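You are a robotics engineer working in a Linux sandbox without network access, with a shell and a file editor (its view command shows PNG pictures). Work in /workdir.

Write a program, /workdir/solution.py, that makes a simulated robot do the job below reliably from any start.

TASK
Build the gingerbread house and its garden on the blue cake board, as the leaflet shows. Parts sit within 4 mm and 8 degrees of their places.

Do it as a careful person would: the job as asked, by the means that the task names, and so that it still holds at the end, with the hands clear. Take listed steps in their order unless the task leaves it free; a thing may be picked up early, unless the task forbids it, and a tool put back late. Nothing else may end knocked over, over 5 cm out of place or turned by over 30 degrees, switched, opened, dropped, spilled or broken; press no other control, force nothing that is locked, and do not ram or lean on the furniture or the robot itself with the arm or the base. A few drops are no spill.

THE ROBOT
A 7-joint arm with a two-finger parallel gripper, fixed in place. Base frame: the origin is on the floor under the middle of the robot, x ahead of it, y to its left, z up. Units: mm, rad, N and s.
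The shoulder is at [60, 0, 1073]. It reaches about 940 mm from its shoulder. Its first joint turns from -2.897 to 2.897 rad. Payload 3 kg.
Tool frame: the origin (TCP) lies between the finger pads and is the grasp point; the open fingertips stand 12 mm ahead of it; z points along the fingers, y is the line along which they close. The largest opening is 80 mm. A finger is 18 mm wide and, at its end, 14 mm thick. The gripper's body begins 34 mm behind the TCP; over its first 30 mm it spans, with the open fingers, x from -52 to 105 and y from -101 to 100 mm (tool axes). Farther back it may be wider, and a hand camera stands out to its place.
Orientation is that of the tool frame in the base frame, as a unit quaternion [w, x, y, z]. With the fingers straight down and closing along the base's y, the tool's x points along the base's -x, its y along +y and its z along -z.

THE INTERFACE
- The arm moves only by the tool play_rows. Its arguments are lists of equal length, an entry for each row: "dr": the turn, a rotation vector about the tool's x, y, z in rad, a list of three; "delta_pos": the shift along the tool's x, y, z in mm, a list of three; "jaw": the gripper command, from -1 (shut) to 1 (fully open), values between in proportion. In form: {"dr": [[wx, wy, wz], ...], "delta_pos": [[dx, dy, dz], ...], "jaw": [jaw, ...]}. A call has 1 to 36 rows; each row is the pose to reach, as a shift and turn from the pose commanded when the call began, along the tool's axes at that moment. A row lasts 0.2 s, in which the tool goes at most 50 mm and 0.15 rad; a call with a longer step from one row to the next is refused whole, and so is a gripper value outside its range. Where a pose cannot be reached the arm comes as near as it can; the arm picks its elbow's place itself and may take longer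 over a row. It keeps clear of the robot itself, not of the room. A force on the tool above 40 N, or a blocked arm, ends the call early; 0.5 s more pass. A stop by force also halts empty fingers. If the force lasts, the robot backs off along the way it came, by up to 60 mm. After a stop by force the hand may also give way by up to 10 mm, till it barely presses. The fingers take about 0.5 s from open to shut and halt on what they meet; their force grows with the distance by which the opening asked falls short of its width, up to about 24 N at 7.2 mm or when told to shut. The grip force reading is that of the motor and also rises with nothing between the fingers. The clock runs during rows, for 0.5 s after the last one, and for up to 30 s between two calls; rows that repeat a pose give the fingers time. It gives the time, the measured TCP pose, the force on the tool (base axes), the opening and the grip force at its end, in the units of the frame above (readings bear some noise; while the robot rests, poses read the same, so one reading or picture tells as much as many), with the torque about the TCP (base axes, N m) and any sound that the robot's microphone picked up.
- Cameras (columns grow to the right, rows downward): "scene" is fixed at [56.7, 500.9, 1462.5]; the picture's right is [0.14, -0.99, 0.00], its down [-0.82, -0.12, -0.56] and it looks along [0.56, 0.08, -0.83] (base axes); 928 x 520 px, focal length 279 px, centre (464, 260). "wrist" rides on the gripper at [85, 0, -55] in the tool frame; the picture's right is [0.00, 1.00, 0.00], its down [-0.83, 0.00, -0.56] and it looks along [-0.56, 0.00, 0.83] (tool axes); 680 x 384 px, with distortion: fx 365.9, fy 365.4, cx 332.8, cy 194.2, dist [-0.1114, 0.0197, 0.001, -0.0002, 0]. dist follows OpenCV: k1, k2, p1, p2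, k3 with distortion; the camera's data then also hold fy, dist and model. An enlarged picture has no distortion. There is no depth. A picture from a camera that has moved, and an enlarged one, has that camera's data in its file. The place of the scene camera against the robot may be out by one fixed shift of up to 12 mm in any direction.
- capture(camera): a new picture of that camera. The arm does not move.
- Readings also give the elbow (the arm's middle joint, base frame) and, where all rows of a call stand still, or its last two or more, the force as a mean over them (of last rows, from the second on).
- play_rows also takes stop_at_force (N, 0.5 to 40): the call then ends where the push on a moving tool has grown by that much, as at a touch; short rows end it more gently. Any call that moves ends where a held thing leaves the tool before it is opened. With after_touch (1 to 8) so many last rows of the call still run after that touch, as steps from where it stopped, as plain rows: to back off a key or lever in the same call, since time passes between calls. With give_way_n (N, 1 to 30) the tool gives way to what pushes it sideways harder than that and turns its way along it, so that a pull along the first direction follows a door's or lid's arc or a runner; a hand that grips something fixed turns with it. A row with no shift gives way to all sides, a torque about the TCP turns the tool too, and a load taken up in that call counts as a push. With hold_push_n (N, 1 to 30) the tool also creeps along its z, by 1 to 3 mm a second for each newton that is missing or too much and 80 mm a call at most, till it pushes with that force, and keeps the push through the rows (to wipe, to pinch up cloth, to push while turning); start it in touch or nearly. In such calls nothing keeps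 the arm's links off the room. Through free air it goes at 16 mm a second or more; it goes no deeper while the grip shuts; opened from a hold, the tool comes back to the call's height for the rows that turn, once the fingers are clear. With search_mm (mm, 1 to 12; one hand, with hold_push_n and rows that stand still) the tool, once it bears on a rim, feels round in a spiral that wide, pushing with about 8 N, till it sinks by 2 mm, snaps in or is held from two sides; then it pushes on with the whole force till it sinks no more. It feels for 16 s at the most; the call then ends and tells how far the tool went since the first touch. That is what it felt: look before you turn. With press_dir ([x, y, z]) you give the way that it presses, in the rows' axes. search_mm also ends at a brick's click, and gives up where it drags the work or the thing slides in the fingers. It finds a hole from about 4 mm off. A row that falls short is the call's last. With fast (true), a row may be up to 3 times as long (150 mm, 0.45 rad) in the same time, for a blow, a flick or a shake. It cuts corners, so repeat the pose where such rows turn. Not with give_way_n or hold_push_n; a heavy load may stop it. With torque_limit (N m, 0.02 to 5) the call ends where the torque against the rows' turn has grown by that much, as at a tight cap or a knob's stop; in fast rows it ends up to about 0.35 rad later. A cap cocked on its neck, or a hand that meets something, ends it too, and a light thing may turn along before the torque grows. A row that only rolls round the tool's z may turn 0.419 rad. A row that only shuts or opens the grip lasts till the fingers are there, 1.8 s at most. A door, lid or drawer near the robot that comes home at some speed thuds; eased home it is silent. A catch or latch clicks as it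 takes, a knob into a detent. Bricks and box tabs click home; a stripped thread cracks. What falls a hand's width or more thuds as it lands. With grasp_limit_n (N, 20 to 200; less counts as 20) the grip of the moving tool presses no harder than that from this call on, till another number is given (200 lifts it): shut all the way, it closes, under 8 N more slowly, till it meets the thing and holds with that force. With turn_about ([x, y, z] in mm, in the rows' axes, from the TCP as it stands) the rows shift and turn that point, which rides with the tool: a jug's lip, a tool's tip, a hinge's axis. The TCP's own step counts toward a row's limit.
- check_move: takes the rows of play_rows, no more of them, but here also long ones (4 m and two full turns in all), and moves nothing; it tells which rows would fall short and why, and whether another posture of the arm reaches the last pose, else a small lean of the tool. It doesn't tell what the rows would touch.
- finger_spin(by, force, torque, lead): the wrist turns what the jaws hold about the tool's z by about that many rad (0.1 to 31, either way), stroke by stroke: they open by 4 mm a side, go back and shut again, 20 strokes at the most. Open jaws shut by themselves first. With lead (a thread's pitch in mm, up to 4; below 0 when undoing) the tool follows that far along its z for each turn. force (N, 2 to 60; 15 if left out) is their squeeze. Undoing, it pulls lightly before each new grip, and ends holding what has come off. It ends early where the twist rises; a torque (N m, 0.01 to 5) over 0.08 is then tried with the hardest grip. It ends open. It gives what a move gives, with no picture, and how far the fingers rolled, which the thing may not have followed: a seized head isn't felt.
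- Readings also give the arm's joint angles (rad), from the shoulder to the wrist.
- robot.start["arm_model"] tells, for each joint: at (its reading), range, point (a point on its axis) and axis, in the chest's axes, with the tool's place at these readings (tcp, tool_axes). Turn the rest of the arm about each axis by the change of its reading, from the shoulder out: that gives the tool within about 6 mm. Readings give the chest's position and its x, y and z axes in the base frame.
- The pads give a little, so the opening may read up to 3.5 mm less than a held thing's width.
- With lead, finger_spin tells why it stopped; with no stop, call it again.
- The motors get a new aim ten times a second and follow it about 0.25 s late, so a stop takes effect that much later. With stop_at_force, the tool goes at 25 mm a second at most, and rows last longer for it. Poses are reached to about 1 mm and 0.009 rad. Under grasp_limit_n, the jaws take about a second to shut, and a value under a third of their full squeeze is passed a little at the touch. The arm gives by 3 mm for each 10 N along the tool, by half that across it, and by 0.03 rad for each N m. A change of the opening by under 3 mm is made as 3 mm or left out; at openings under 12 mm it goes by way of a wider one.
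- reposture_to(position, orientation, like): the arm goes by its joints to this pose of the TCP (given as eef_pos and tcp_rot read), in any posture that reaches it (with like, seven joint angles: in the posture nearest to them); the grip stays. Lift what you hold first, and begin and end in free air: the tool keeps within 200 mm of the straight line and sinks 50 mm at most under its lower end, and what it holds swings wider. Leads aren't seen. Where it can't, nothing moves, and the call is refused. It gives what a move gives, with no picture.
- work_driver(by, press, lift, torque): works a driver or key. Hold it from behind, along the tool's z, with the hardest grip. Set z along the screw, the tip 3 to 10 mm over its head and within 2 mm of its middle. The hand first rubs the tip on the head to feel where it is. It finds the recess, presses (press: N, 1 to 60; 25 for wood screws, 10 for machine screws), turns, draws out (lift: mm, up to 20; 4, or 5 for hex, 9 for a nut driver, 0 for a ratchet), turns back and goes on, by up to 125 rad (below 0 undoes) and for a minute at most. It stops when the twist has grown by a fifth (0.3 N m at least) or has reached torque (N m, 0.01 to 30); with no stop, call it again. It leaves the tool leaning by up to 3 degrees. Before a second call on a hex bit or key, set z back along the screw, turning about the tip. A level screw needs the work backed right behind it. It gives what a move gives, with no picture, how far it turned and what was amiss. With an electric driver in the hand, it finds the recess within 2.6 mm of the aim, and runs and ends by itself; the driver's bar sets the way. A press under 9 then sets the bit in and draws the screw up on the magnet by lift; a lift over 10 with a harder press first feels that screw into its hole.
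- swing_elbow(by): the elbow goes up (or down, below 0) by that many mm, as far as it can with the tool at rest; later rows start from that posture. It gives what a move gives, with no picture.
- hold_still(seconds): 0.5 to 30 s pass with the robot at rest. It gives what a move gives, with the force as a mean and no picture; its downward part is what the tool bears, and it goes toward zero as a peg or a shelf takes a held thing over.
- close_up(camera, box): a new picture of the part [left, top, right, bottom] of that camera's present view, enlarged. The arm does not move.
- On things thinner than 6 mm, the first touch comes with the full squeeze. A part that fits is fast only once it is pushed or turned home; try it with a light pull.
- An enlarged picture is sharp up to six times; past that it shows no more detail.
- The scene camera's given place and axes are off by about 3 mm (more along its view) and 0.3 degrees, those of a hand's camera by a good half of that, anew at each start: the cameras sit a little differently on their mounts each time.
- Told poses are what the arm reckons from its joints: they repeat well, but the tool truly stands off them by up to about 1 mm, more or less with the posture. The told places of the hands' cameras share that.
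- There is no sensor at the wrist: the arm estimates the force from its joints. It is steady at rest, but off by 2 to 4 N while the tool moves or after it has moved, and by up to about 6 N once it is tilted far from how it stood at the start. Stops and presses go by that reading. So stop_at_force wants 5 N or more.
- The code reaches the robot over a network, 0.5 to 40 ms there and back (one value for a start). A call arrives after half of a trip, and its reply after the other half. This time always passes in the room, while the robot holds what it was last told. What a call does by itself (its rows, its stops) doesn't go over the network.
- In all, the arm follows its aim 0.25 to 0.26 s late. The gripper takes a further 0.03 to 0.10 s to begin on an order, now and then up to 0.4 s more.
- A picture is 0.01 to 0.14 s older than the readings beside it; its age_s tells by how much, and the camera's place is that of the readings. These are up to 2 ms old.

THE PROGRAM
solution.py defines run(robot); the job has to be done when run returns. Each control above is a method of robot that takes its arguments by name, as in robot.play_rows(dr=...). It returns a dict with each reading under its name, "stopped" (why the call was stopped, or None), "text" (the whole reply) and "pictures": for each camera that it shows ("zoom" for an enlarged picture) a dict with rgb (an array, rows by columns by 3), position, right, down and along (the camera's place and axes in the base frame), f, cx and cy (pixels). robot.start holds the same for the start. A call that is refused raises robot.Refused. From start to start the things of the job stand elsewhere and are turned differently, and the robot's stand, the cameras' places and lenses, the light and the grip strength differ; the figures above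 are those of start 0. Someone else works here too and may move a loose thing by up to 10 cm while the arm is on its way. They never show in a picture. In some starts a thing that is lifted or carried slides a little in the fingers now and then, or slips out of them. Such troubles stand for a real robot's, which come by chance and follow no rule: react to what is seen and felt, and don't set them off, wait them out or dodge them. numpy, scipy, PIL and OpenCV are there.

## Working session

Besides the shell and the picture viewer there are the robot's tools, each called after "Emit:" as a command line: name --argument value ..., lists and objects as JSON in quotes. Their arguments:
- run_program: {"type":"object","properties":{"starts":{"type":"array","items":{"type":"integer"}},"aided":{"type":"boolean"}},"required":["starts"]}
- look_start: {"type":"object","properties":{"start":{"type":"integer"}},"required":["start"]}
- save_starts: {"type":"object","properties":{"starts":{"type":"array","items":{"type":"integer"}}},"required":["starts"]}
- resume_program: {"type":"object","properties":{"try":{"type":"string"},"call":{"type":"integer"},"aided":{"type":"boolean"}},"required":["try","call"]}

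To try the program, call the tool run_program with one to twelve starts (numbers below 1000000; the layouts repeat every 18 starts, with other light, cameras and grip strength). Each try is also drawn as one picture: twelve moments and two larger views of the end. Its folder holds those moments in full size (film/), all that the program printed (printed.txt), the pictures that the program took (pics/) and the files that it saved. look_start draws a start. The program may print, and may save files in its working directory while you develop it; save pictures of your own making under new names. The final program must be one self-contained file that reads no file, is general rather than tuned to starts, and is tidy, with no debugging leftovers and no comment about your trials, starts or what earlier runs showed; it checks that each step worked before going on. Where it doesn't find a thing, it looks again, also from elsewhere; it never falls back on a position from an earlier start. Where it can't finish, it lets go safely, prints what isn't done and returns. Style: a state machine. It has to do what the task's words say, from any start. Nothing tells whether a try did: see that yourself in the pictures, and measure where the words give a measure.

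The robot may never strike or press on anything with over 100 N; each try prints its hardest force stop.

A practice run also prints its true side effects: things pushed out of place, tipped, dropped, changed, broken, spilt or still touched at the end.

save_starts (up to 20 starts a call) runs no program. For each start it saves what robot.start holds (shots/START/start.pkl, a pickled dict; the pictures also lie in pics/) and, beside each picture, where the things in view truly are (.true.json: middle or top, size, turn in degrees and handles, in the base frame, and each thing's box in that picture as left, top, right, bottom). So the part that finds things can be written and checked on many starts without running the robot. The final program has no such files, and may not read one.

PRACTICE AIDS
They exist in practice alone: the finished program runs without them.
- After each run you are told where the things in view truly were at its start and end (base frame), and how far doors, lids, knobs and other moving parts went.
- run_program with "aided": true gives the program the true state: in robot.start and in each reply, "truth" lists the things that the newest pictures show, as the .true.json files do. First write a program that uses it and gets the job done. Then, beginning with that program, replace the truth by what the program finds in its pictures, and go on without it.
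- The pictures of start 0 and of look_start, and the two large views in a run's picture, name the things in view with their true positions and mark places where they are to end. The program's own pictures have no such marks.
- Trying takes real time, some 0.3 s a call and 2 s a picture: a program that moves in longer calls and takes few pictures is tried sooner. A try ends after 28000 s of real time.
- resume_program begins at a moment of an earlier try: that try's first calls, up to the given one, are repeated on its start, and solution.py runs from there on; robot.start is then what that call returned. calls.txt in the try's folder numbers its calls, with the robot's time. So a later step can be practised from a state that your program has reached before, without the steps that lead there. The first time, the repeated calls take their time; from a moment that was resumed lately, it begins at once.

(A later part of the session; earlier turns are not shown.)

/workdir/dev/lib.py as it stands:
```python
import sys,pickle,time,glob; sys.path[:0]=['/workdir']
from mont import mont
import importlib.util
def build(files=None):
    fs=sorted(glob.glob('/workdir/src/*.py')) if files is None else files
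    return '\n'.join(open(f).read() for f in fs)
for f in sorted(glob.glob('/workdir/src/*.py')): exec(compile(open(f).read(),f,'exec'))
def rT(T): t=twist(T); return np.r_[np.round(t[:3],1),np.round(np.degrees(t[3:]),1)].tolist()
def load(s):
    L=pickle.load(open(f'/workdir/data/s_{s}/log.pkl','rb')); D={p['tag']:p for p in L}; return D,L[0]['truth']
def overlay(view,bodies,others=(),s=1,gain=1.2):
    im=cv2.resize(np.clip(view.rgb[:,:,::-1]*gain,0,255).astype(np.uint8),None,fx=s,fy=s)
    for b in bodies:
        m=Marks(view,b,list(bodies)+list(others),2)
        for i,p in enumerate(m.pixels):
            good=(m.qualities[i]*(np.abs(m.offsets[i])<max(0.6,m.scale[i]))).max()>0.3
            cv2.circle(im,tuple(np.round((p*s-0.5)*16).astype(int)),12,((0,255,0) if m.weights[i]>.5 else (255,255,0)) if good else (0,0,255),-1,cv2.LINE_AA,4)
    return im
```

```bash
cd /workdir; cat src/c_vision.py; cat dev/wrap.py dev/mk.py
```

```text
# ------------------------------------------------------------------------------ vision

# The tone of each material in white light.
TONES = np.float32([
    (4.80, 0.00, 0.00), (4.55, -0.42, -0.04), (4.05, 1.00, -0.02), (4.30, 0.56, -0.06),
    (3.75, -0.06, -0.45), (4.15, 0.37, -0.51), (4.40, 0.39, 0.23), (3.60, 0.48, 0.02),
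    (3.85, 1.16, 0.42), (4.40, 1.48, -0.61), (4.25, -0.20, 0.65), (4.30, 1.58, -0.18),
    (4.60, 0.02, -0.14), (4.85, 0.17, -0.03), (3.65, 0.00, 0.00), (4.65, -0.02, 0.00)])
TO_TONES = np.float32([[1 / 3, 1, 0.5], [1 / 3, 0, -1], [1 / 3, -1, 0.5]])
TONE_WEIGHTS = np.float32([
    np.linalg.inv(np.diag([0.55, 0.1, 0.04]) ** 2 + np.outer(hue, hue) * 0.17 ** 2 + np.eye(3) * (hue @ hue) * 0.04 ** 2)
    for hue in TONES * [0, 1, 1]])
TABLE = Body(Shape([block(-600, 1500, -600, 1500, -10, 0, CLOTH)]), pose((0, 0, TABLE_TOP)))
CHANCE = np.random.default_rng(0)


def tones(rgb):
    """Log brightness and two log colour ratios; shade changes only the first."""
    return np.log(np.asarray(rgb, np.float32) + 6) @ TO_TONES


def likeness(seen, material, slack=1.7):
    """How well tones agree with the colour of a material, from 0 to 1."""
    off = seen - TONES[material]
    return np.exp(-0.5 * ((off[..., None, :] @ TONE_WEIGHTS[material])[..., 0, :] * off).sum(-1) / slack ** 2)


class View:
    """A picture without distortion, the pose of the camera, and the hand as it stood."""

    def __init__(self, picture, hand, correction=np.eye(4), gains=(1, 1, 1)):
        axes = Rotation.from_matrix(np.c_[picture['right'], picture['down'], picture['along']])
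        self.told = pose(picture['position'], axes.as_matrix())
        self.hand = hand
        self.focal = picture['f']
        self.middle = np.array([picture['cx'], picture['cy']])
        self.rgb = picture['rgb']
        self.size = np.array(self.rgb.shape[1::-1])
        self.adjust(correction, gains)

    def adjust(self, correction, gains):
        self.T = self.told @ correction
        self.smooth = cv2.GaussianBlur(self.rgb.astype(np.float32), (0, 0), 0.7) * np.float32(gains)

    @property
    def origin(self):
        return self.T[:3, 3]

    def project(self, points):
        """The pixels of points of the base frame, and their depths."""
        local = (points - self.origin) @ self.T[:3, :3]
        depth = np.maximum(local[..., 2], 1e-3)
        return self.middle + self.focal * local[..., :2] / depth[..., None], depth

    def rays(self, pixels):
        flat = (pixels - self.middle) / self.focal
        return unit(np.c_[flat, np.ones(len(flat))]) @ self.T[:3, :3].T

    def on_level(self, pixels, height):
        """The points at this height that the pixels show."""
        rays = self.rays(pixels)
        return self.origin + rays * ((height - self.origin[2]) / np.minimum(rays[:, 2], -1e-3))[:, None]

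    def holds(self, pixels, margin=0):
        return ((pixels > margin) & (pixels < self.size - margin)).all(-1)

    def sample(self, pixels):
        grid = np.float32(pixels - 0.5)
        return cv2.remap(self.smooth, grid[..., 0], grid[..., 1], cv2.INTER_LINEAR, borderMode=cv2.BORDER_REPLICATE)

    def compare(self, bodies, step):
        """A grid of pixels, the tones seen there, and the material and the distance that should be there."""
        grid = np.mgrid[step // 2:self.size[1]:step, step // 2:self.size[0]:step][::-1].transpose(1, 2, 0) + 0.5
        depth, _, material, _ = cast([self.hand, *bodies], self.origin, self.rays(grid.reshape(-1, 2)))
        without_icing = cv2.erode(self.smooth, np.ones((3, 3)))[step // 2::step, step // 2::step]
        return grid, tones(without_icing), material.reshape(grid.shape[:2]), depth.reshape(grid.shape[:2])


class Marks:
    """The points of a body's edges and icing lines that a view should show, each with the
    places across it at which the picture does show such an edge or line."""

    CHOICES = 5

    def __init__(self, view, body, others, reach, count=700):
        self.view, self.body = view, body
        shape, bodies = body.shape, [body, view.hand] + [other for other in others if other is not body]
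        eye = apply(inverse(body.T), view.origin)
        facing = np.einsum('ijk,ik->ij', shape.edges[:, 2:], unit(eye - shape.edges[:, 0]))
        sharp = (shape.edges[:, 2] * shape.edges[:, 3]).sum(1) < 0.6
        grounded = (shape.edges[:, :2, 2] == 0).all(1)
        edges = np.flatnonzero((facing.max(1) > 0) & ((facing.min(1) <= 0) | sharp | grounded))
        lines = np.flatnonzero((shape.lines[:, 2] * unit(eye - shape.lines[:, 0])).sum(1) > 0.3)
        self.source = np.r_[edges, len(shape.edges) + lines]
        pieces = np.vstack([shape.edges[edges, :2], shape.lines[lines, :2]])
        total = np.linalg.norm(pieces[:, 1] - pieces[:, 0], axis=1).sum()
        piece, share = along_pieces(pieces, max(0.7, total / (2.5 * count)))
        course = pieces[piece, 1] - pieces[piece, 0]
        points = pieces[piece, 0] + share[:, None] * course
        pixels, depth = view.project(apply(body.T, points))
        tangents = view.project(apply(body.T, points + 0.1 * unit(course)))[0] - pixels
        scale = depth / view.focal
        kept = np.flatnonzero(view.holds(pixels, 5) & (np.linalg.norm(tangents, axis=1) * scale > 0.015))
        normals = unit(tangents[kept]) @ np.array([[0, 1], [-1, 0]])
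        aside = normals * (0.35 / scale[kept])[:, None]
        spots = np.vstack([pixels[kept], pixels[kept] - aside, pixels[kept] + aside])
        met, owner, material, normal = (a.reshape(3, len(kept), *a.shape[1:])
                                        for a in cast(bodies, view.origin, view.rays(spots)))
        distance = np.linalg.norm(points[kept] - eye, axis=1)
        is_line = piece[kept] >= len(edges)
        differ = material[1] != material[2]
        folded = ((normal[1] * normal[2]).sum(1) < 0.6) | (np.abs(np.minimum(met[1], 1e4) - np.minimum(met[2], 1e4)) > 6)
        own = (owner[1:] == 0).any(0) & (met[1:].max(0) > distance - 3)
        shown = (met[0] > distance - 0.4) & np.where(is_line, (owner == 0).all(0), own & (differ | folded))
        kept, normals = kept[shown], normals[shown]
        self.source, self.share = self.source[piece[kept]], share[kept]
        self.points, self.pixels, self.normals, self.scale = points[kept], pixels[kept], normals, scale[kept]
        self.is_line, self.sides = is_line[shown], material[1:, shown]
        self.own_side = (owner[1:] == 0)[:, shown]
        self.weights = np.where(self.is_line | differ[shown], 1.0, 0.25)
        # The marks of one edge share its error, so a long edge tells little more than a short one.
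        self.shares = 1 / (1 + np.bincount(self.source)[self.source] / 15) if len(kept) else np.zeros(0)
        self.outward = (self.own_side[0] * 1.0 - self.own_side[1]) * ~self.is_line
        self.offsets, self.qualities = self._candidates(reach)

    def __len__(self):
        return len(self.points)

    def _candidates(self, reach):
        """For each point, the best offsets along its normal in mm, and their qualities."""
        if not len(self):
            return np.zeros((2, 0, self.CHOICES))
        stride = np.maximum(0.8, 0.12 / self.scale)
        half = int(np.clip(reach / np.median(stride * self.scale), 4, 90))
        steps = np.arange(-half - 12, half + 13)
        pixels = self.pixels[:, None] + self.normals[:, None] * (stride[:, None] * steps)[..., None]
        tangents = self.normals[:, None, ::-1] * [1.5, -1.5]
        colours = sum(self.view.sample(pixels + k * tangents) for k in (-1, 0, 1)) / 3
        profile = tones(colours)
        rows, inner = np.arange(len(self))[:, None], np.arange(11, len(steps) - 11)[None]

        def at(shift, values=profile):
            return values[rows, inner + shift]

        before, after = (at(-2) + at(-3) + at(-4)) / 3, (at(2) + at(3) + at(4)) / 3
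        weigh = np.float32([0.5, 1, 1])
        step = (after - before) * weigh
        height = np.linalg.norm(step, axis=-1)
        first, second = self.sides[0][:, None], self.sides[1][:, None]
        expected = (TONES[second] - TONES[first]) * weigh
        extent = np.linalg.norm(expected, axis=-1)
        known = (first != second) & (self.sides.min(0) >= 0)[:, None]
        agreement = np.clip((unit(step) * unit(expected)).sum(-1), 0, 1) ** 2
        as_expected = known * agreement * np.clip(height / np.maximum(0.5 * extent, 0.08), 0, 1)
        inside = np.where(self.own_side[0][:, None], likeness(before, first), 0) \
            + np.where(self.own_side[1][:, None], likeness(after, second), 0)
        inside = np.sqrt(inside / np.maximum(self.own_side.sum(0), 1)[:, None])
        outside = np.where(self.own_side[0][:, None], likeness(after, first), likeness(before, second))
        anyhow = np.where(first == second, np.clip(height / 0.08, 0, 1) * np.sqrt(outside),
                          np.clip(height / 0.25, 0, 1) * (1 - 0.8 * outside) * np.where(known, 0.5, 0.9))
        quality = inside * np.maximum(as_expected, anyhow)
        slope = np.linalg.norm(at(1, colours) + at(2, colours) - at(-1, colours) - at(-2, colours), axis=-1)

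        width = np.clip(np.round(1.7 / (stride * self.scale)), 2, 11).astype(int)[:, None]
        core = (at(0) + at(width // 3) + at(-(width // 3)) + at(width // 2) + at(-(width // 2)))[..., 0] / 5
        flanks = at(width), at(-width)
        ridge = core - np.maximum(flanks[0][..., 0], flanks[1][..., 0])
        icing = np.clip(ridge / np.where(first == PINK, 0.08, 0.3), 0, 1) \
            * np.sqrt(np.maximum(likeness(flanks[0], first), likeness(flanks[1], first)))
        quality = np.where(self.is_line[:, None], icing, quality)
        slope = np.where(self.is_line[:, None], core - (flanks[0] + flanks[1])[..., 0] / 2, slope)

        left, middle, right = slope[:, :-2], slope[:, 1:-1], slope[:, 2:]
        peaks = (middle >= left) & (middle > right) & self.view.holds(pixels[:, 12:-12], 3)
        quality = quality[:, 1:-1] * peaks
        places = steps[12:-12] + np.clip(0.5 * (right - left) / np.maximum(2 * middle - left - right, 1e-6), -1, 1)
        best = np.argsort(-quality, axis=1)[:, :self.CHOICES]
        return places[rows, best] * (stride * self.scale)[:, None], quality[rows, best]

    def rates(self, pivot):
        """How far each point moves across its edge for a small twist of the body about the pivot."""
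        points = apply(self.body.T, self.points)
        local = apply(inverse(self.view.T), points)
        across = np.c_[self.normals, -(self.normals * local[:, :2]).sum(1) / local[:, 2]]
        across = across @ self.view.T[:3, :3].T @ pivot[:3, :3]
        return np.c_[across, np.cross(apply(inverse(pivot), points), across)]


class Evidence:
    """The marks of several bodies and views, to be explained by one small change."""

    def __init__(self, marks):
        self.offsets = np.vstack([m.offsets for m in marks])
        self.weights = np.concatenate([m.weights for m in marks])
        self.qualities = np.vstack([m.qualities for m in marks]) * self.weights[:, None]
        self.shares = np.concatenate([m.shares for m in marks])
        self.blur = 0.6 * np.concatenate([m.scale for m in marks])

    def agreement(self, moves, tolerance):
        """How well each candidate of each mark agrees with these moves of the marks."""
        misses = (self.offsets - moves[..., None]) / np.hypot(tolerance, self.blur)[:, None]
        return self.qualities * np.exp(-0.5 * misses ** 2)

    def explain(self, rates, spread, spent, reach):
        """The change that explains the marks best, given its usual spread and how much of it is spent."""
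        change = np.zeros(len(spread))
        if reach > 2.5:
            stride = np.minimum(spread, 0.5 * reach / np.sqrt((rates ** 2).mean(0) + 1e-12))
            tries = CHANCE.normal(size=(500, len(spread))) * stride * np.linspace(0, 1, 500)[:, None] ** 0.3
            gains = [self.agreement(rates @ attempt, reach / 7).max(1).sum() for attempt in tries]
            change = tries[np.argmax(gains - 0.5 * (((tries + spent) / spread) ** 2).sum(1))]
        rows = np.arange(len(rates))
        for tolerance in np.geomspace(max(reach / 5, 0.5), max(reach / 15, 0.3), 7):
            agreement = self.agreement(rates @ change, tolerance)
            best = agreement.argmax(1)
            weighted = rates.T * agreement[rows, best] * self.shares / (2 * (tolerance ** 2 + self.blur ** 2))
            change = np.linalg.solve(weighted @ rates + np.diag(spread ** -2.0),
                                     weighted @ self.offsets[rows, best] - spent / spread ** 2)
        return change

    def support(self, moves):
        """The share of the marks that the pictures bear out."""
        return np.minimum(self.agreement(moves, 0.6).max(1) / 0.5, self.weights).sum() / (self.weights.sum() + 5)


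def fit(body, views, others, spread, reach, riders=(), frame=None):
    """Moves a body to where the views show it and its riders, and tells how well they bear it out.

    spread is the usual error of its pose as a twist in the frame, by default its own;
    reach is how far its edges may be off."""
    # The seventh unknown is how much fatter than its shape the body looks.
    spread = np.r_[np.maximum(spread, 1e-6), 0.3]
    frame = body.T if frame is None else frame
    anchor, spent = inverse(body.T) @ frame, np.zeros(7)
    while True:
        marks = [Marks(view, shown, [*others, body, *riders], reach, 700 if shown is body else 100)
                 for view in views for shown in (body, *riders)]
        if sum(map(len, marks)) < 8:
            return 0.0
        pivot, evidence = body.T @ anchor, Evidence(marks)
        rates = np.vstack([np.c_[m.rates(pivot), m.outward] for m in marks])
        change = evidence.explain(rates, spread, spent, reach)
        body.T = pivot @ pose(change[:3], change[3:6]) @ inverse(anchor)
        spent[:6] = twist(inverse(frame) @ body.T @ anchor)
        if reach <= 2.5:
            return evidence.support(rates @ change)
        reach = max(reach / 2.5, 2)


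def calibrate(board, views, others):
    """Fits the board and the camera's seat on the hand together; returns the camera's correction."""
    spread = np.r_[5, 5, 0.02, [3] * 3, [0.006] * 3, np.tile([0.4] * 3 + [0.001] * 3, len(views))]
    spent = np.zeros(len(spread))
    for reach in (8, 5, 3, 2, 2):
        marks = [Marks(view, board, others, reach, 500) for view in views]
        blocks = []
        for index, m in enumerate(marks):
            own = np.zeros((len(m), len(views), 6))
            own[:, index] = -m.rates(m.view.T)
            blocks.append(np.c_[m.rates(board.T)[:, [0, 1, 5]], own[:, index], own.reshape(len(m), 6 * len(views))])
        change = Evidence(marks).explain(np.vstack(blocks), spread, spent, reach)
        spent += change
        board.T = board.T @ pose((*change[:2], 0), Z * change[2])
        correction = pose(spent[3:6], spent[6:9])
        for view, wobble in zip(views, spent[9:].reshape(-1, 6)):
            view.T = view.told @ correction @ pose(wobble[:3], wobble[3:])
    return correction


def white_balance(board, views):
    """The gains of red, green and blue that give the board its usual tone."""
    seen = np.vstack([seen[material == BLUE] for _, seen, material, _ in (view.compare([board], 6) for view in views)])
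    return np.exp((TONES[BLUE] - np.median(seen, 0)) @ np.linalg.inv(TO_TONES))


def probes(bodies, count=400):
    """Points all over a group of bodies, in the first one's frame, with the way they face and their material."""
    back = inverse(bodies[0].T)
    group = [Body(body.shape, back @ body.T) for body in bodies]
    corners = np.vstack([apply(body.T, body.shape.corners) for body in group])
    found = []
    for way in unit(np.array([way for way in itertools.product((-1, 0, 1), repeat=3) if any(way)], float)):
        origin = corners.mean(0) + 2000 * way
        rays = unit(CHANCE.uniform(corners.min(0), corners.max(0), (500, 3)) - origin)
        depth, _, material, normal = cast(group, origin, rays)
        hit = material >= 0
        found.append(np.c_[origin + rays[hit] * depth[hit, None], unit(normal[hit] + way), material[hit]])
    found = np.vstack(found)
    materials = found[:, 6].astype(int)
    share = np.bincount(materials)[materials] ** -0.6
    chosen = CHANCE.choice(len(found), count, False, share / share.sum())
    return found[chosen, :3], found[chosen, 3:6], materials[chosen]


def spun(vectors, angles):
    cos, sin = np.cos(angles), np.sin(angles)
    x, y, z = np.moveaxis(vectors, -1, 0)
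    return np.stack([cos * x - sin * y, sin * x + cos * y, z], -1)


def search(bodies, rests, views, known, middle, within, turn=np.pi, wanted=4):
    """The poses in which a group of bodies best explains colours that the known bodies do not.

    rests are the poses in which it may stand or lie at the origin. From one of them it is
    turned by up to turn, and shifted to within a distance of the middle."""
    points, ways, materials = probes(bodies)
    kinds, kind = np.unique(materials, return_inverse=True)
    points = np.array([apply(rest, points) for rest in rests])
    ways = np.array([ways @ rest[:3, :3].T for rest in rests])
    step, seeds, maps, tries = 2, 500, [], []
    for view in views:
        grid, seen, material, depth = view.compare(known, step)
        explained = np.maximum(likeness(seen, material) * (material >= 0), 0.25)
        ground = view.on_level(grid.reshape(-1, 2), RACK_TOP).reshape(seen.shape)
        near = np.linalg.norm((ground - middle)[..., :2], axis=-1) < within
        gains = np.array([np.minimum(likeness(seen, k, 1.3) - explained, near) for k in kinds])
        maps.append((gains, depth))
        # Each first try lays one probe on a pixel of its colour.
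        for index in np.flatnonzero((gains > 0.3).any((1, 2)) & ((kinds != WHITE) | (len(kinds) == 1))):
            rest, angles = CHANCE.integers(len(rests), size=seeds), CHANCE.uniform(-turn, turn, seeds)
            offsets = spun(points[rest, CHANCE.choice(np.flatnonzero(kind == index), seeds)], angles)
            spots = view.on_level(CHANCE.choice(grid[gains[index] > 0.3], seeds), offsets[:, 2])
            tries.append(np.c_[(spots - offsets)[:, :2], angles, rest])
    if not tries:
        return []

    def scores(some):
        rest, angles = some[:, 3].astype(int), some[:, 2:3]
        spots, facing = spun(points[rest], angles) + some[:, None, :3] * [1, 1, 0], spun(ways[rest], angles)
        total = 0
        for view, (gains, depth) in zip(views, maps):
            pixels, distance = view.project(spots)[0], np.linalg.norm(view.origin - spots, axis=-1)
            column, row = np.moveaxis(np.clip(pixels, 0, view.size - 2).astype(int) // step, -1, 0)
            shown = view.holds(pixels, 2) & (distance < depth[row, column] + 8)
            frontal = np.maximum((facing * (view.origin - spots)).sum(-1) / distance, 0) ** 2
            total = total + (shown * frontal * gains[kind, row, column]).mean(1)
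        return total

    radius, leaders = bodies[0].shape.radius, []
    score, tries = np.concatenate([scores(some) for some in tries]), np.vstack(tries)
    for index in np.argsort(-score):
        x, y, angle, rest = (tries[leaders] - tries[index]).T
        if ((np.hypot(x, y) > radius / 2) | (np.abs(wrapped(angle)) > 0.6) | (rest != 0)).all():
            leaders.append(index)
        if len(leaders) == 3 * wanted:
            break
    tries = tries[leaders]
    for stride in np.geomspace(0.25, 0.015, 10):
        steps = CHANCE.normal(size=(len(tries), 24, 4)) * [radius, radius, 1.5, 0] * stride
        steps[:, 0] = 0
        near = tries[:, None] + steps
        score = scores(near.reshape(-1, 4)).reshape(len(tries), -1)
        tries, score = near[np.arange(len(tries)), score.argmax(1)], score.max(1)
    merits = 1 - 0.5 * (score.max() - score) / max(score.max(), 0.02)
    return [(merit, pose((x, y, 0), Z * angle) @ rests[int(rest)])
            for merit, (x, y, angle, rest) in sorted(zip(merits, tries), key=lambda pair: -pair[0])[:wanted]]

# ======================= development wrapper =======================
import pickle as _pk, time as _time, traceback as _tb, base64 as _b64
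_LOG, _CUR = [], {'call': 0, 'state': '', 'truth': None, 'job': None, 'time': 0}
def _r(T): t = twist(T); return '[%.1f %.1f %.1f|%.1f %.1f %.1f]' % (*t[:3], *np.degrees(t[3:]))
def _name(b):
    t = _CUR['job'].table
    return getattr(b, 'name', None) or {id(t.board): 'board', id(t.rack): 'rack', id(t.tray): 'tray', id(t.leaflet): 'leaflet'}.get(id(b), '?')
def _say(*a):
    _LOG.append(('say', ' '.join(str(x) for x in a)))
class _Proxy:
    def __init__(self, robot): self.r, self.start, self.Refused = robot, robot.start, robot.Refused
    def __getattr__(self, name):
        def call(**k):
            _CUR['call'] += 1; t = _time.time()
            try: rep = getattr(self.r, name)(**k)
            except self.r.Refused as e:
                _say('   REFUSED', name, str(e)[:200]); raise
            if rep.get('truth'): _CUR['truth'] = rep['truth']
            _CUR['time'] = rep.get('time_s', _CUR['time'])
            _LOG.append(('call', _CUR['call'], name, k, {a: b for a, b in rep.items() if a != 'pictures'}, _time.time() - t))
            if name == 'check_move':
                if 'would fall short' in rep: _say('   short', str(rep['would fall short'])[:160])
            elif name != 'close_up':
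                _say('   #%d %s n%d d%s f%s w%.1f g%.0f %s' % (_CUR['call'], name[:4], len(k.get('jaw', [])), np.round(k.get('delta_pos', [[0]])[-1], 1).tolist(), rep['force'], rep['width'], rep['grasp_force'], (rep['stopped'] or '')[:90] + str(rep.get('sound', '') or '')))
            return rep
        return call
def _snap(job):
    B = job.table.bodies; idx = {id(b): i for i, b in enumerate(B)}; idx[id(job.arm.hand)] = -1
    return [(b.local.copy(), idx[id(b.carrier)] if b.carrier else None, b.T.copy()) for b in B]
_look, _fit, _locate = Arm.look, fit, Table.locate
def _look2(self, camera='wrist', box=None):
    v = _look(self, camera, box); v.id = _CUR['call']
    _LOG.append(('view', v.id, v.T.copy(), v.focal, v.middle, self.T.copy(), self.width, self.gains, _CUR['state'], _snap(_CUR['job']), _CUR['truth']))
    return v
Arm.look = _look2
def _truth_err(b):
    c = b.centre; best = min(_CUR['truth'] or [], key=lambda t: np.linalg.norm(c - t['centre']), default=None)
    if best is None or np.linalg.norm(c - best['centre']) > 12: return ''
    return ' err%s %.0f t%s' % (np.round(c - best['centre'], 1).tolist(), np.degrees(wrapped(2 * (heading(b.T[:3, 0]) - rad(best['yaw']))) / 2), best['tilt'])
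def fit(body, views, others, spread, reach, riders=(), frame=None):
    before = body.T; s = _fit(body, views, others, spread, reach, riders, frame)
    if not _CUR.get('quiet'):
        F = before if frame is None else frame
        _say('  fit %s %s %.2f %s%s' % (_name(body), [v.id for v in views], s, _r(inverse(F) @ body.T @ inverse(before) @ F), _truth_err(body)))
        _LOG.append(('fit', _name(body), _CUR['job'].table.bodies.index(body), [v.id for v in views], s, before, np.array(spread), reach, frame, _snap(_CUR['job'])))
    _CUR['best'] = max(_CUR.get('best', 0), s); _CUR.setdefault('all', []).append(s)
    return s
def _locate2(self, body, *a, **k):
    _CUR['quiet'], _CUR['best'] = True, 0; ok = _locate(self, body, *a, **k); _CUR['quiet'] = False
    _say('  locate', _name(body), [v.id for v in a[0]], ok, '%.2f' % _CUR['best'], _r(body.T), _truth_err(body)); return ok
Table.locate = _locate2
_refit_held = Table.refit_held
def _rh(self, part, squash, views, pads):
    before = part.T; _CUR['quiet'], _CUR['best'], _CUR['all'] = True, 0, []; r = _refit_held(self, part, squash, views, pads); _CUR['quiet'] = False
    _say('  held', part.name, [v.id for v in views], 'as %.2f best %.2f' % (_CUR['all'][0], _CUR['best']), 'MOVED ' + _r(inverse(pads) @ part.T @ inverse(before) @ pads) if gap(before, part.T)[0] > 0.01 else '', _truth_err(part)); return r
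Table.refit_held = _rh
_identify = Table.identify
def _id2(self, part, views, guesses):
    _CUR['quiet'], _CUR['best'], _CUR['all'] = True, 0, []; ok = _identify(self, part, views, guesses); _CUR['quiet'] = False
    seat = _CUR['job'].plan.seated
    _say('  ident', part.name, [v.id for v in views], ok, np.round(_CUR['all'], 2).tolist(), _r(inverse(seat) @ part.T) if gap(seat, part.T)[0] < 20 else 'at' + _r(part.T), _truth_err(part))
    _LOG.append(('fit', part.name, self.bodies.index(part), [v.id for v in views], _CUR['best'], part.T, None, 0, None, _snap(_CUR['job']))); return ok
Table.identify = _id2
def _state(job):
    P = job.table.parts; S = [s for st in job.steps for s in st]; plan = job.plan
    d = dict(snap=_snap(job), seats=[(P.index(s.part) if s.part else None, s.tries) for s in S], corr=job.arm.correction, gains=job.arm.gains, opening=job.arm.opening, plan=None)
    if plan: d['plan'] = {**vars(plan), 'part': P.index(plan.part), 'seat': S.index(plan.seat) if plan.seat in S else 0, 'grip': vars(plan.grip)}
    return _pk.loads(_pk.dumps(d))
def _restore(job, d):
    B, P, S = job.table.bodies, job.table.parts, [s for st in job.steps for s in st]
    for b, (local, c, _) in zip(B, d['snap']): b.carrier, b.local = (None if c is None else job.arm.hand if c < 0 else B[c]), local
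    for s, (p, n) in zip(S, d['seats']): s.part, s.tries = (None if p is None else P[p]), n
    job.arm.correction, job.arm.gains, job.arm.opening = d['corr'], d['gains'], d['opening']
    job.gates = list(S[d['plan']['seat']].gates) if d['plan'] else []
    if d['plan']: p = d['plan']; job.plan = Plan(**{**p, 'part': P[p['part']], 'seat': S[p['seat']], 'grip': Grip(**p['grip'])})
def run(robot):
    job = _CUR['job'] = Job(_Proxy(robot)); state = job.find_board; t0 = _time.time(); _CUR['truth'] = robot.start.get('truth')
    if _RESUME:
        name, _CUR['call'], d = _pk.loads(_b64.b64decode(_RESUME)); _restore(job, d); state = getattr(job, name)
    try:
        while state:
            n = _CUR['state'] = state.__name__; p = job.plan
            extra = ''
            if n == 'approach': extra = '%s grip %s open %.0f/%.0f drop %.1f try %d' % (p.part.name, _r(p.grip.pose @ inverse(pointing(0))), p.pick_opening, p.place_opening, p.drop, p.seat.tries)
            if n in ('release', 'check'): extra = p.part.name + ' off ' + _r(inverse(p.seated) @ p.part.T)
            _say('%s @%d t%.0f real%.0f %s' % (n.upper(), _CUR['call'], _CUR['time'], _time.time() - t0, extra))
            _LOG.append(('state', n, _CUR['call'], _state(job)))
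            if n == 'choose' and sum(bool(s.part) for st in job.steps for s in st) >= _STOP: break
            state = state()
    except Exception:
        print(_tb.format_exc()[-900:]); _say(_tb.format_exc())
    finally:
        _LOG.append(('state', 'end', _CUR['call'], _state(job)))
        _pk.dump(_LOG, open('log.pkl', 'wb')); open('trace.txt', 'w').write('\n'.join(e[1] for e in _LOG if e[0] == 'say') + '\n')
        print('real %.0f s, sim %.0f s, calls %d' % (_time.time() - t0, _CUR['time'], _CUR['call']))
"""mk.py final | dev [stop=N] [resume=RUN:CALL]"""
import sys,glob,pickle,base64
src='\n'.join(open(f).read() for f in sorted(glob.glob('/workdir/src/*.py')))
opt=dict(a.split('=') for a in sys.argv[2:])
if sys.argv[1]=='dev':
    res=''
    if 'resume' in opt:
        run,call=opt['resume'].split(':'); L=pickle.load(open(glob.glob(f'/workdir/runs/{run}*/log.pkl')[0],'rb'))
        ev=[e for e in L if e[0]=='state' and e[2]==int(call)]; e=ev[int(opt.get('k',0))]
        res=base64.b64encode(pickle.dumps((opt.get('state',e[1]),e[2],e[3]))).decode(); print('resume at',e[1])
    src+=open('/workdir/dev/wrap.py').read()+f'\n_STOP={opt.get("stop",99)}\n_RESUME={res!r}\n'
    if 'extra' in opt: src+=open(opt['extra']).read()
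open('/workdir/solution.py','w').write(src); compile(src,'s','exec'); print(len(src.splitlines()),'lines')
```

```bash
cd /workdir; grep -n "fence" runs/021_start3/trace.txt | head -20; n=$(grep -n "APPROACH.*fence" runs/021_start3/trace.txt | head -1 | cut -d: -f1); sed -n "$n,+30p" runs/021_start3/trace.txt | cut -c1-200
```

```text
662:APPROACH @547 t851 real1075 fence grip [0.0 0.0 30.0|0.0 0.0 90.0] open 74/74 drop 0.0 try 1
667:  fit fence [552, 553] 0.88 [-0.1 -0.0 0.0|0.3 0.0 0.1] err[-0.7, -1.4, 1.3] -0 t0
670:  fit fence [555, 556] 0.88 [0.4 -0.2 -0.0|0.1 0.0 -0.0] err[-0.6, -1.9, 1.3] -0 t0
681:  ident fence [563, 566, 570] False [0.23, 0.26, 0.13, 0.12, 0.06, 0.05, 0.09, 0.16, 0.01, 0.01, 0.06, 0.07, 0.02, 0.03] at[105.8 507.7 749.8|0.4 -0.1 -44.3] 
683:APPROACH @571 t882 real1107 fence grip [0.0 0.0 30.0|0.0 0.0 90.0] open 74/74 drop 0.0 try 1
687:  fit fence [575, 576] 0.88 [-0.0 -0.1 0.1|0.2 0.0 0.1] err[-1.1, -1.3, 0.9] -0 t0
690:  fit fence [578, 579] 0.87 [0.2 0.3 0.1|0.0 0.0 -0.1] err[-0.8, -1.2, 0.9] -0 t0
702:  ident fence [587, 590, 594] False [0.26, 0.35, 0.31, 0.31, 0.3, 0.3, 0.28, 0.39, 0.32, 0.42, 0.26, 0.39, 0.26, 0.35] at[170.6 445.7 749.9|0.3 -0.1 -44.3] 
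707:  locate fence [597, 600] False 0.38 [0.0 0.0 -5000.0|0.0 0.0 0.0] 
708:  ident fence [597, 600] True [0.51, 0.52, 0.34, 0.38, 0.3, 0.48, 0.38, 0.38, 0.0, 0.0, 0.0, 0.0] at[169.0 441.0 797.8|-166.4 67.7 -0.2] 
709:  locate fence [597, 600] False 0.00 [0.0 0.0 -5000.0|0.0 0.0 0.0] 
710:  ident fence [597, 600] False [0.31, 0.37, 0.0, 0.0, 0.0, 0.0, 0.0, 0.0, 0.0, 0.0, 0.0, 0.0] at[0.0 0.0 -5000.0|0.0 0.0 0.0] 
714:  locate fence [597, 600, 604, 607] False 0.00 [0.0 0.0 -5000.0|0.0 0.0 0.0] 
715:  ident fence [597, 600, 604, 607] False [0.0, 0.0, 0.0, 0.0, 0.0, 0.0, 0.0, 0.0, 0.0, 0.0, 0.0, 0.0] at[0.0 0.0 -5000.0|0.0 0.0 0.0] 
718:  locate fence [597, 600, 604, 607, 610, 613] False 0.00 [0.0 0.0 -5000.0|0.0 0.0 0.0] 
719:  ident fence [597, 600, 604, 607, 610, 613] False [0.0, 0.0, 0.0, 0.0, 0.0, 0.0, 0.0, 0.0, 0.0, 0.0, 0.0, 0.0] at[0.0 0.0 -5000.0|0.0 0.0 0.0] 
723:  locate fence [597, 600, 604, 607, 610, 613, 616, 620] False 0.00 [0.0 0.0 -5000.0|0.0 0.0 0.0] 
724:  ident fence [597, 600, 604, 607, 610, 613, 616, 620] False [0.0, 0.0, 0.0, 0.0, 0.0, 0.0, 0.0, 0.0, 0.0, 0.0, 0.0, 0.0] at[0.0 0.0 -5000.0|0.0 0.0 0.0] 
729:  locate fence [625, 628] True 0.44 [102.5 508.5 742.1|-0.0 -0.0 -44.8] 
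APPROACH @547 t851 real1075 fence grip [0.0 0.0 30.0|0.0 0.0 90.0] open 74/74 drop 0.0 try 1
   #548 play n3 d[0.0, 0.0, 0.0] f[-2.3, -0.6, 1.0] w74.0 g0 
   #550 play n20 d[-118.8, 428.6, 48.7] f[-2.8, -1.1, 0.6] w74.0 g0 
   #551 swin n0 d[0] f[-2.8, -0.9, 0.9] w74.0 g0 
  fit rack [552, 553] 0.79 [0.3 -2.6 1.0|0.0 -0.0 -0.0]
  fit fence [552, 553] 0.88 [-0.1 -0.0 0.0|0.3 0.0 0.1] err[-0.7, -1.4, 1.3] -0 t0
GRASP @553 t859 real1080 
   #554 play n3 d[2.6, -0.2, 41.9] f[-1.0, -1.3, 0.9] w74.0 g0 
  fit fence [555, 556] 0.88 [0.4 -0.2 -0.0|0.1 0.0 -0.0] err[-0.6, -1.9, 1.3] -0 t0
   #557 play n10 d[0.1, 0.0, 27.8] f[-2.0, -1.2, 0.5] w74.0 g0 
   #558 play n3 d[0.0, 0.0, 0.0] f[-2.0, -1.1, 0.5] w56.7 g0 stopped in row 2: the held thing left the tool; the commanded pose is now the measured one
   #559 play n3 d[0.0, 0.0, 0.0] f[-1.9, -1.2, 0.6] w73.6 g0 
   #560 play n7 d[-0.1, -0.0, -27.8] f[-1.2, -1.9, -0.6] w73.6 g0 
SEEK @560 t868 real1089 
   #562 play n14 d[61.4, -50.2, -188.3] f[-1.8, -0.9, 0.2] w73.6 g0 
   #565 play n18 d[-43.1, -70.4, -4.2] f[-3.0, -1.1, -0.1] w73.6 g0 
   #568 play n16 d[-66.1, 33.7, -6.5] f[-1.0, -1.9, -0.5] w73.6 g0 
   #569 play n15 d[4.1, 66.5, 0.5] f[-1.2, -1.7, -0.2] w73.6 g0 
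  fit rack [563, 566, 570] 0.69 [1.2 0.7 -0.2|0.1 0.0 0.0]
  ident fence [563, 566, 570] False [0.23, 0.26, 0.13, 0.12, 0.06, 0.05, 0.09, 0.16, 0.01, 0.01, 0.06, 0.07, 0.02, 0.03] at[105.8 507.7 749.8|0.4 -0.1 -44.3] 
CHOOSE @570 t882 real1104 
APPROACH @571 t882 real1107 fence grip [0.0 0.0 30.0|0.0 0.0 90.0] open 74/74 drop 0.0 try 1
   #572 play n3 d[0.0, 0.0, 0.0] f[-1.0, -1.6, -0.2] w73.6 g0 
   #574 play n12 d[-130.4, -83.2, 133.9] f[-1.5, -0.5, 1.2] w73.6 g0 
  fit rack [575, 576] 0.80 [-1.1 -0.4 0.4|0.0 -0.0 -0.1]
  fit fence [575, 576] 0.88 [-0.0 -0.1 0.1|0.2 0.0 0.1] err[-1.1, -1.3, 0.9] -0 t0
GRASP @576 t890 real1111 
   #577 play n3 d[0.3, 1.2, 41.8] f[-2.3, -0.7, 0.5] w73.6 g0 
  fit fence [578, 579] 0.87 [0.2 0.3 0.1|0.0 0.0 -0.1] err[-0.8, -1.2, 0.9] -0 t0
   #580 play n10 d[0.1, 0.0, 27.8] f[-1.7, 0.7, 0.7] w73.6 g0 
   #581 play n3 d[0.0, 0.0, 0.0] f[-1.7, 0.7, 0.8] w55.8 g0 stopped in row 1: the held thing left the tool; the commanded pose is now the measured one
```

```bash
cd /workdir; n=$(grep -n "APPROACH.*purple" runs/021_start5/trace.txt | head -1 | cut -d: -f1); sed -n "$n,+60p" runs/021_start5/trace.txt | cut -c1-200
```

```text
APPROACH @453 t660 real882 purple gumdrop grip [-0.8 -0.8 20.8|8.6 -20.9 44.4] open 34/34 drop 4.0 try 1
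   #454 play n3 d[0.0, 0.0, 0.0] f[0.8, 0.8, -0.3] w33.3 g0 
   #456 play n23 d[98.9, -8.5, 94.0] f[0.4, 2.3, -0.8] w33.3 g0 
  fit purple gumdrop [457, 458] 0.88 [-0.8 -1.1 -1.2|0.0 0.0 -1.3]
  fit purple gumdrop [457, 458] 0.88 [1.0 1.0 0.4|-0.0 0.0 -0.9]
GRASP @458 t696 real887 
   #459 play n3 d[19.2, -0.0, 48.0] f[1.6, 0.2, 0.6] w33.3 g0 
  fit purple gumdrop [460, 461] 0.82 [0.7 0.7 0.1|-0.0 -0.0 -0.0]
   #462 play n2 d[-0.9, -0.1, 0.4] f[1.0, -0.6, 0.2] w33.3 g0 
   #463 play n8 d[7.9, 0.0, 19.5] f[0.6, 1.8, 0.3] w33.3 g0 
   #464 play n2 d[0.2, -0.2, -0.0] f[-0.4, 2.0, 0.7] w33.3 g0 
   #465 play n3 d[0.0, 0.0, 0.0] f[-0.2, 1.8, -0.4] w26.4 g0 stopped in row 3: the held thing left the tool; the commanded pose is now the measured one
   #466 play n3 d[0.0, 0.0, 0.0] f[-0.2, 1.8, -0.5] w33.4 g0 
   #467 play n6 d[-7.9, -0.0, -19.5] f[0.2, 1.0, -1.8] w33.4 g0 
SEEK @467 t706 real894 
   #469 play n28 d[-89.3, 78.5, -194.7] f[0.9, 0.9, -1.1] w33.4 g0 
   #472 play n18 d[-43.1, -70.5, -4.5] f[-0.9, -0.4, -1.0] w33.4 g0 
   #473 swin n0 d[0] f[-0.9, -0.4, -1.0] w33.4 g0 
   #476 play n16 d[-66.1, 33.9, -6.6] f[-0.1, -1.0, -0.6] w33.4 g0 
   #477 play n15 d[4.2, 66.2, 0.3] f[0.9, 0.9, -1.1] w33.4 g0 
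  fit board [470, 474, 478] 0.76 [0.3 1.3 -0.1|0.0 0.0 -0.1] err[0.8, 0.4, 0.6] -0 t0
  fit tray [470, 474, 478] 0.58 [-0.9 -1.6 0.1|0.0 -0.0 -0.3]
  ident purple gumdrop [470, 474, 478] True [0.95, 0.95, 0.92, 0.95, 0.92, 0.95, 0.92, 0.95, 0.92, 0.94, 0.92, 0.95, 0.92, 0.95] at[477.7 146.4 740.5|-0.3 -0.2 70.6] 
CHOOSE @478 t725 real910 
APPROACH @479 t725 real981 yellow gumdrop grip [-0.4 -1.0 20.8|13.0 -19.4 66.6] open 34/34 drop 4.0 try 1
   #480 play n3 d[0.0, 0.0, 0.0] f[1.0, 1.0, -1.1] w33.4 g0 
   #482 play n18 d[-96.4, 29.7, 70.4] f[-1.6, 1.8, 0.2] w33.4 g0 
   #483 play n18 d[-50.9, -93.5, 61.8] f[-1.3, 1.2, -0.1] w33.4 g0 
  fit yellow gumdrop [484, 485] 0.96 [0.1 -0.9 -1.1|-0.3 -0.1 -0.7]
  fit yellow gumdrop [484, 485] 0.95 [0.4 1.1 0.3|-0.0 -0.0 -0.3]
GRASP @485 t764 real987 
   #486 play n3 d[19.0, -0.3, 47.6] f[0.1, 0.5, -0.6] w33.4 g0 
  fit yellow gumdrop [487, 488] 0.90 [0.4 1.4 0.1|-0.0 -0.0 0.0]
   #489 play n2 d[-1.4, -0.0, 0.3] f[0.0, 0.8, -0.4] w33.4 g0 
   #490 play n8 d[7.9, 0.0, 19.5] f[-0.4, -0.1, 0.7] w33.4 g0 
   #491 play n3 d[0.0, 0.0, 0.0] f[-0.3, 0.6, 0.3] w17.9 g7 
LIFT @491 t770 real993 
   #492 play n6 d[-6.0, 0.0, -14.8] f[0.7, 0.9, -1.2] w17.9 g7 
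   #493 play n5 d[-9.3, 0.0, -23.2] f[0.0, 1.2, -2.1] w17.9 g7 
CARRY @493 t773 real996 
   #495 play n21 d[-151.3, 46.3, 55.4] f[-1.0, 0.7, -0.8] w17.9 g7 
  held yellow gumdrop [496, 497] as 0.65 best 0.67  
  fit board [496] 0.85 [-0.2 -2.0 0.7|-0.0 -0.0 0.1] err[-0.6, -1.0, 1.3] -0 t0
INSERT @497 t778 real1002 
   #498 play n6 d[8.1, -0.0, 20.4] f[-0.7, 1.2, -1.1] w17.9 g6 
  held yellow gumdrop [499, 500] as 0.65 best 0.70  
  fit board [499] 0.85 [0.1 0.2 0.6|-0.0 -0.0 -0.1] err[-0.5, -0.9, 1.3] -0 t0
   #501 play n2 d[1.5, 0.2, -1.0] f[0.3, 0.8, -1.3] w17.9 g7 
   #502 play n7 d[3.6, 0.0, 9.2] f[0.6, 1.6, 0.0] w17.9 g7 
  held yellow gumdrop [503, 504] as 0.44 best 0.53  
  fit board [503] 0.82 [0.0 0.1 0.7|-0.0 -0.0 -0.0] err[-0.4, -0.9, 1.4] -0 t0
RELEASE @504 t784 real1011 yellow gumdrop off [0.3 0.0 4.0|-0.0 -0.1 0.1]
   #505 play n3 d[0.0, 0.0, 0.0] f[0.0, 0.7, -0.2] w33.9 g0 
   #506 play n7 d[-9.2, -0.0, -23.3] f[-0.5, 1.1, -1.5] w33.9 g0 
CHECK @506 t788 real1015 yellow gumdrop off [0.0 -0.0 -0.0|0.0 0.0 -0.0]
   #508 play n11 d[5.4, 4.1, -103.9] f[0.2, 0.7, -1.1] w33.9 g0 
  fit board [509, 510] 0.81 [0.4 0.5 0.9|0.0 -0.0 0.0] err[0.3, -0.7, 1.5] -0 t0
  ident yellow gumdrop [509, 510] True [0.84, 0.86] [1.1 2.1 0.1|-0.5 -0.0 0.4] 
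CHOOSE @510 t791 real1018 
APPROACH @511 t791 real1066 orange gumdrop grip [-1.0 -0.4 20.8|4.3 -21.7 22.2] open 34/34 drop 2.0 try 1
   #512 play n3 d[0.0, 0.0, 0.0] f[0.2, 0.7, -1.0] w33.9 g0 
```

```bash
cd /workdir/dev; python3 rep.py 021_start5 3 0.75 460 461 r461 r470 r474 r478; ls ../runs/021_start5 | head; cat ../runs/021_start5/printed.txt | tail -20
```

```text
calls.txt
film
film.png
log.pkl
pics
printed.txt
solution.py
trace.txt
Not done: purple gumdrop, fence, fence, candy stick, candy stick
real 1416 s, sim 1158 s, calls 675
```

View /workdir/m.png

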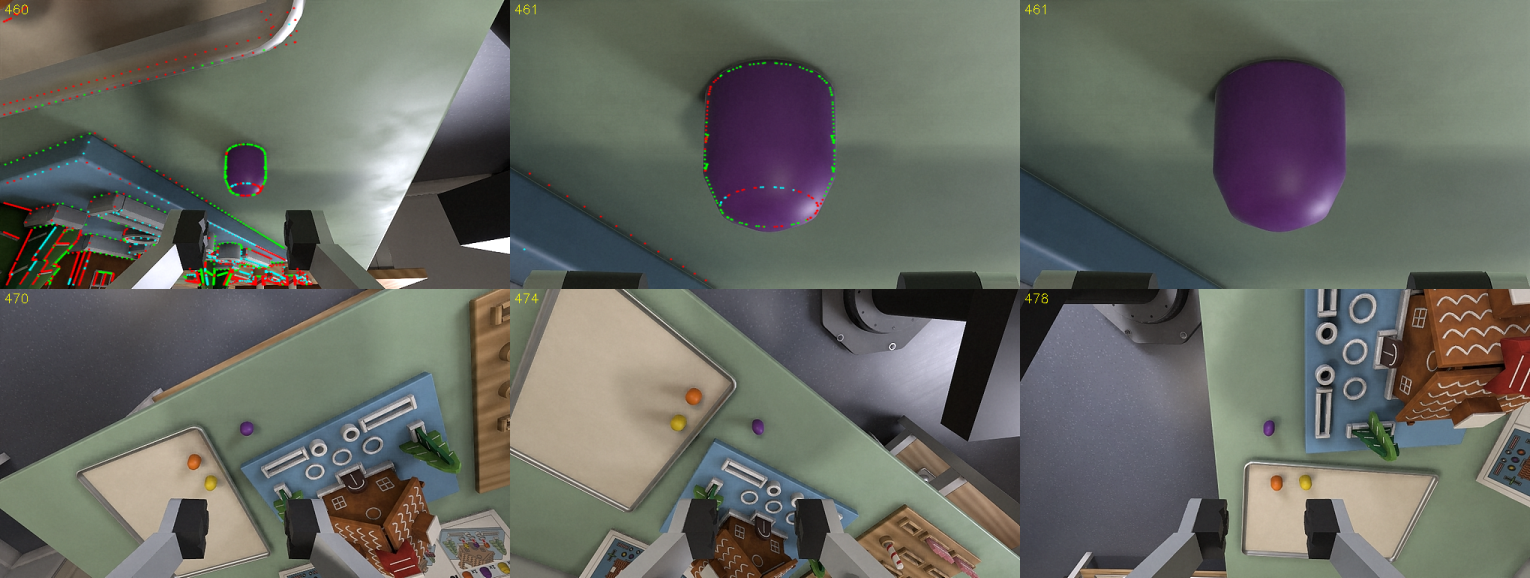

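```bash
cd /workdir; grep -n "purple" runs/021_start5/trace.txt | cut -c1-190; grep -n "left the tool" runs/02*/trace.txt | cut -c1-150; sed -n '455,470p' runs/021_start5/calls.txt | cut -c1-250
```

```text
23:  locate purple gumdrop [5, 21, 24] True 0.93 [476.8 145.5 743.0|-0.0 -0.0 72.7] 
557:APPROACH @453 t660 real882 purple gumdrop grip [-0.8 -0.8 20.8|8.6 -20.9 44.4] open 34/34 drop 4.0 try 1
560:  fit purple gumdrop [457, 458] 0.88 [-0.8 -1.1 -1.2|0.0 0.0 -1.3]
561:  fit purple gumdrop [457, 458] 0.88 [1.0 1.0 0.4|-0.0 0.0 -0.9]
564:  fit purple gumdrop [460, 461] 0.82 [0.7 0.7 0.1|-0.0 -0.0 -0.0]
579:  ident purple gumdrop [470, 474, 478] True [0.95, 0.95, 0.92, 0.95, 0.92, 0.95, 0.92, 0.95, 0.92, 0.94, 0.92, 0.95, 0.92, 0.95] at[477.7 146.4 740.5|-0.3 -0.2 70.6] 
654:APPROACH @546 t859 real1136 purple gumdrop grip [-0.0 -1.1 20.8|17.3 -17.3 88.8] open 34/34 drop 4.0 try 2
659:  fit purple gumdrop [552, 553] 0.69 [-0.7 -0.7 -1.0|-4.0 2.4 -2.2]
662:  fit purple gumdrop [555, 556] 0.41 [-0.4 0.8 0.0|-0.0 -0.0 0.0]
672:  ident purple gumdrop [560, 564, 568] True [0.93, 0.93, 0.93, 0.95, 0.93, 0.95, 0.92, 0.95, 0.92, 0.94, 0.92, 0.94, 0.92, 0.95] at[478.5 145.6 739.9|-5.3 -0.6 68.5] 
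674:APPROACH @569 t906 real1194 purple gumdrop grip [-0.4 -1.0 20.8|13.0 -19.4 66.6] open 34/34 drop 4.0 try 3
678:  fit purple gumdrop [574, 575] 0.60 [0.6 0.7 -1.0|-1.6 -1.4 -2.6]
681:  fit purple gumdrop [577, 578] 0.54 [0.3 0.9 0.1|-0.1 -0.0 -0.1]
696:  ident purple gumdrop [588, 591, 595] True [0.92, 0.93, 0.92, 0.94, 0.42, 0.56, 0.43, 0.58, 0.92, 0.94, 0.46, 0.61, 0.46, 0.55] at[477.9 146.7 741.7|-0.2 -0.3 130.4] 
698:APPROACH @596 t964 real1250 purple gumdrop grip [-1.0 -0.4 20.8|4.3 -21.7 22.2] open 34/34 drop 4.0 try 4
702:  fit purple gumdrop [601, 602] 0.65 [-1.1 -0.6 -1.9|-0.5 4.3 -3.8]
705:  fit purple gumdrop [604, 605] 0.42 [0.4 0.7 0.0|-0.1 0.0 -0.1]
719:  ident purple gumdrop [614, 617, 621] True [0.93, 0.93, 0.92, 0.95, 0.92, 0.94, 0.92, 0.94, 0.92, 0.94, 0.92, 0.94, 0.54, 0.6] at[479.1 146.7 740.3|-5.4 1.1 126.2] 
721:APPROACH @622 t1026 real1313 purple gumdrop grip [-1.0 -0.4 20.8|4.3 -21.7 22.2] open 34/34 drop 4.0 try 5
725:  fit purple gumdrop [627, 628] 0.65 [0.1 0.2 -1.2|-1.0 3.1 -2.3]
728:  fit purple gumdrop [630, 631] 0.54 [0.8 0.5 0.1|-0.1 -0.0 -0.1]
742:  ident purple gumdrop [640, 643, 647] True [0.91, 0.93, 0.42, 0.6, 0.42, 0.59, 0.52, 0.7, 0.47, 0.55, 0.52, 0.71, 0.68, 0.66] at[479.3 146.5 739.6|-9.2 1.5 123.7] 
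744:APPROACH @648 t1089 real1376 purple gumdrop grip [-1.0 -0.4 20.8|4.3 -21.7 22.2] open 34/34 drop 4.0 try 6
748:  fit purple gumdrop [653, 654] 0.62 [0.6 0.0 -1.1|-1.0 1.1 -1.8]
751:  fit purple gumdrop [656, 657] 0.50 [0.9 0.9 0.1|-0.1 0.0 -0.1]
765:  ident purple gumdrop [666, 669, 673] True [0.87, 0.9, 0.74, 0.77, 0.49, 0.55, 0.7, 0.7, 0.9, 0.95, 0.91, 0.94, 0.91, 0.95] at[478.3 147.4 741.7|-0.1 -0.3 154.2] 
runs/020_start2/trace.txt:39:   #35 play n2 d[0.0, -0.0, -24.6] f[-0.2, 0.0, 0.1] w2.3 g0 stopped in row 2: the held thing left the tool; the commande
runs/021_start2/trace.txt:681:   #558 play n3 d[0.0, 0.0, 0.0] f[-0.2, -1.3, 0.4] w55.8 g0 stopped in row 2: the held thing left the tool; the command
runs/021_start2/trace.txt:705:   #585 play n3 d[0.0, 0.0, 0.0] f[-0.2, -0.6, -0.2] w56.8 g0 stopped in row 1: the held thing left the tool; the comman
runs/021_start3/trace.txt:672:   #558 play n3 d[0.0, 0.0, 0.0] f[-2.0, -1.1, 0.5] w56.7 g0 stopped in row 2: the held thing left the tool; the command
runs/021_start3/trace.txt:692:   #581 play n3 d[0.0, 0.0, 0.0] f[-1.7, 0.7, 0.8] w55.8 g0 stopped in row 1: the held thing left the tool; the commande
runs/021_start5/trace.txt:568:   #465 play n3 d[0.0, 0.0, 0.0] f[-0.2, 1.8, -0.4] w26.4 g0 stopped in row 3: the held thing left the tool; the command
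455 691.4 s check_move
456 696.5 s play_rows
457 696.5 s close_up
458 696.5 s close_up
459 697.8 s play_rows
460 697.8 s close_up
461 697.8 s close_up
462 698.8 s play_rows
463 700.9 s play_rows
464 701.8 s play_rows
465 703.2 s play_rows
466 704.5 s play_rows
467 706.2 s play_rows
468 706.2 s check_move
469 712.4 s play_rows
470 712.4 s close_up
```

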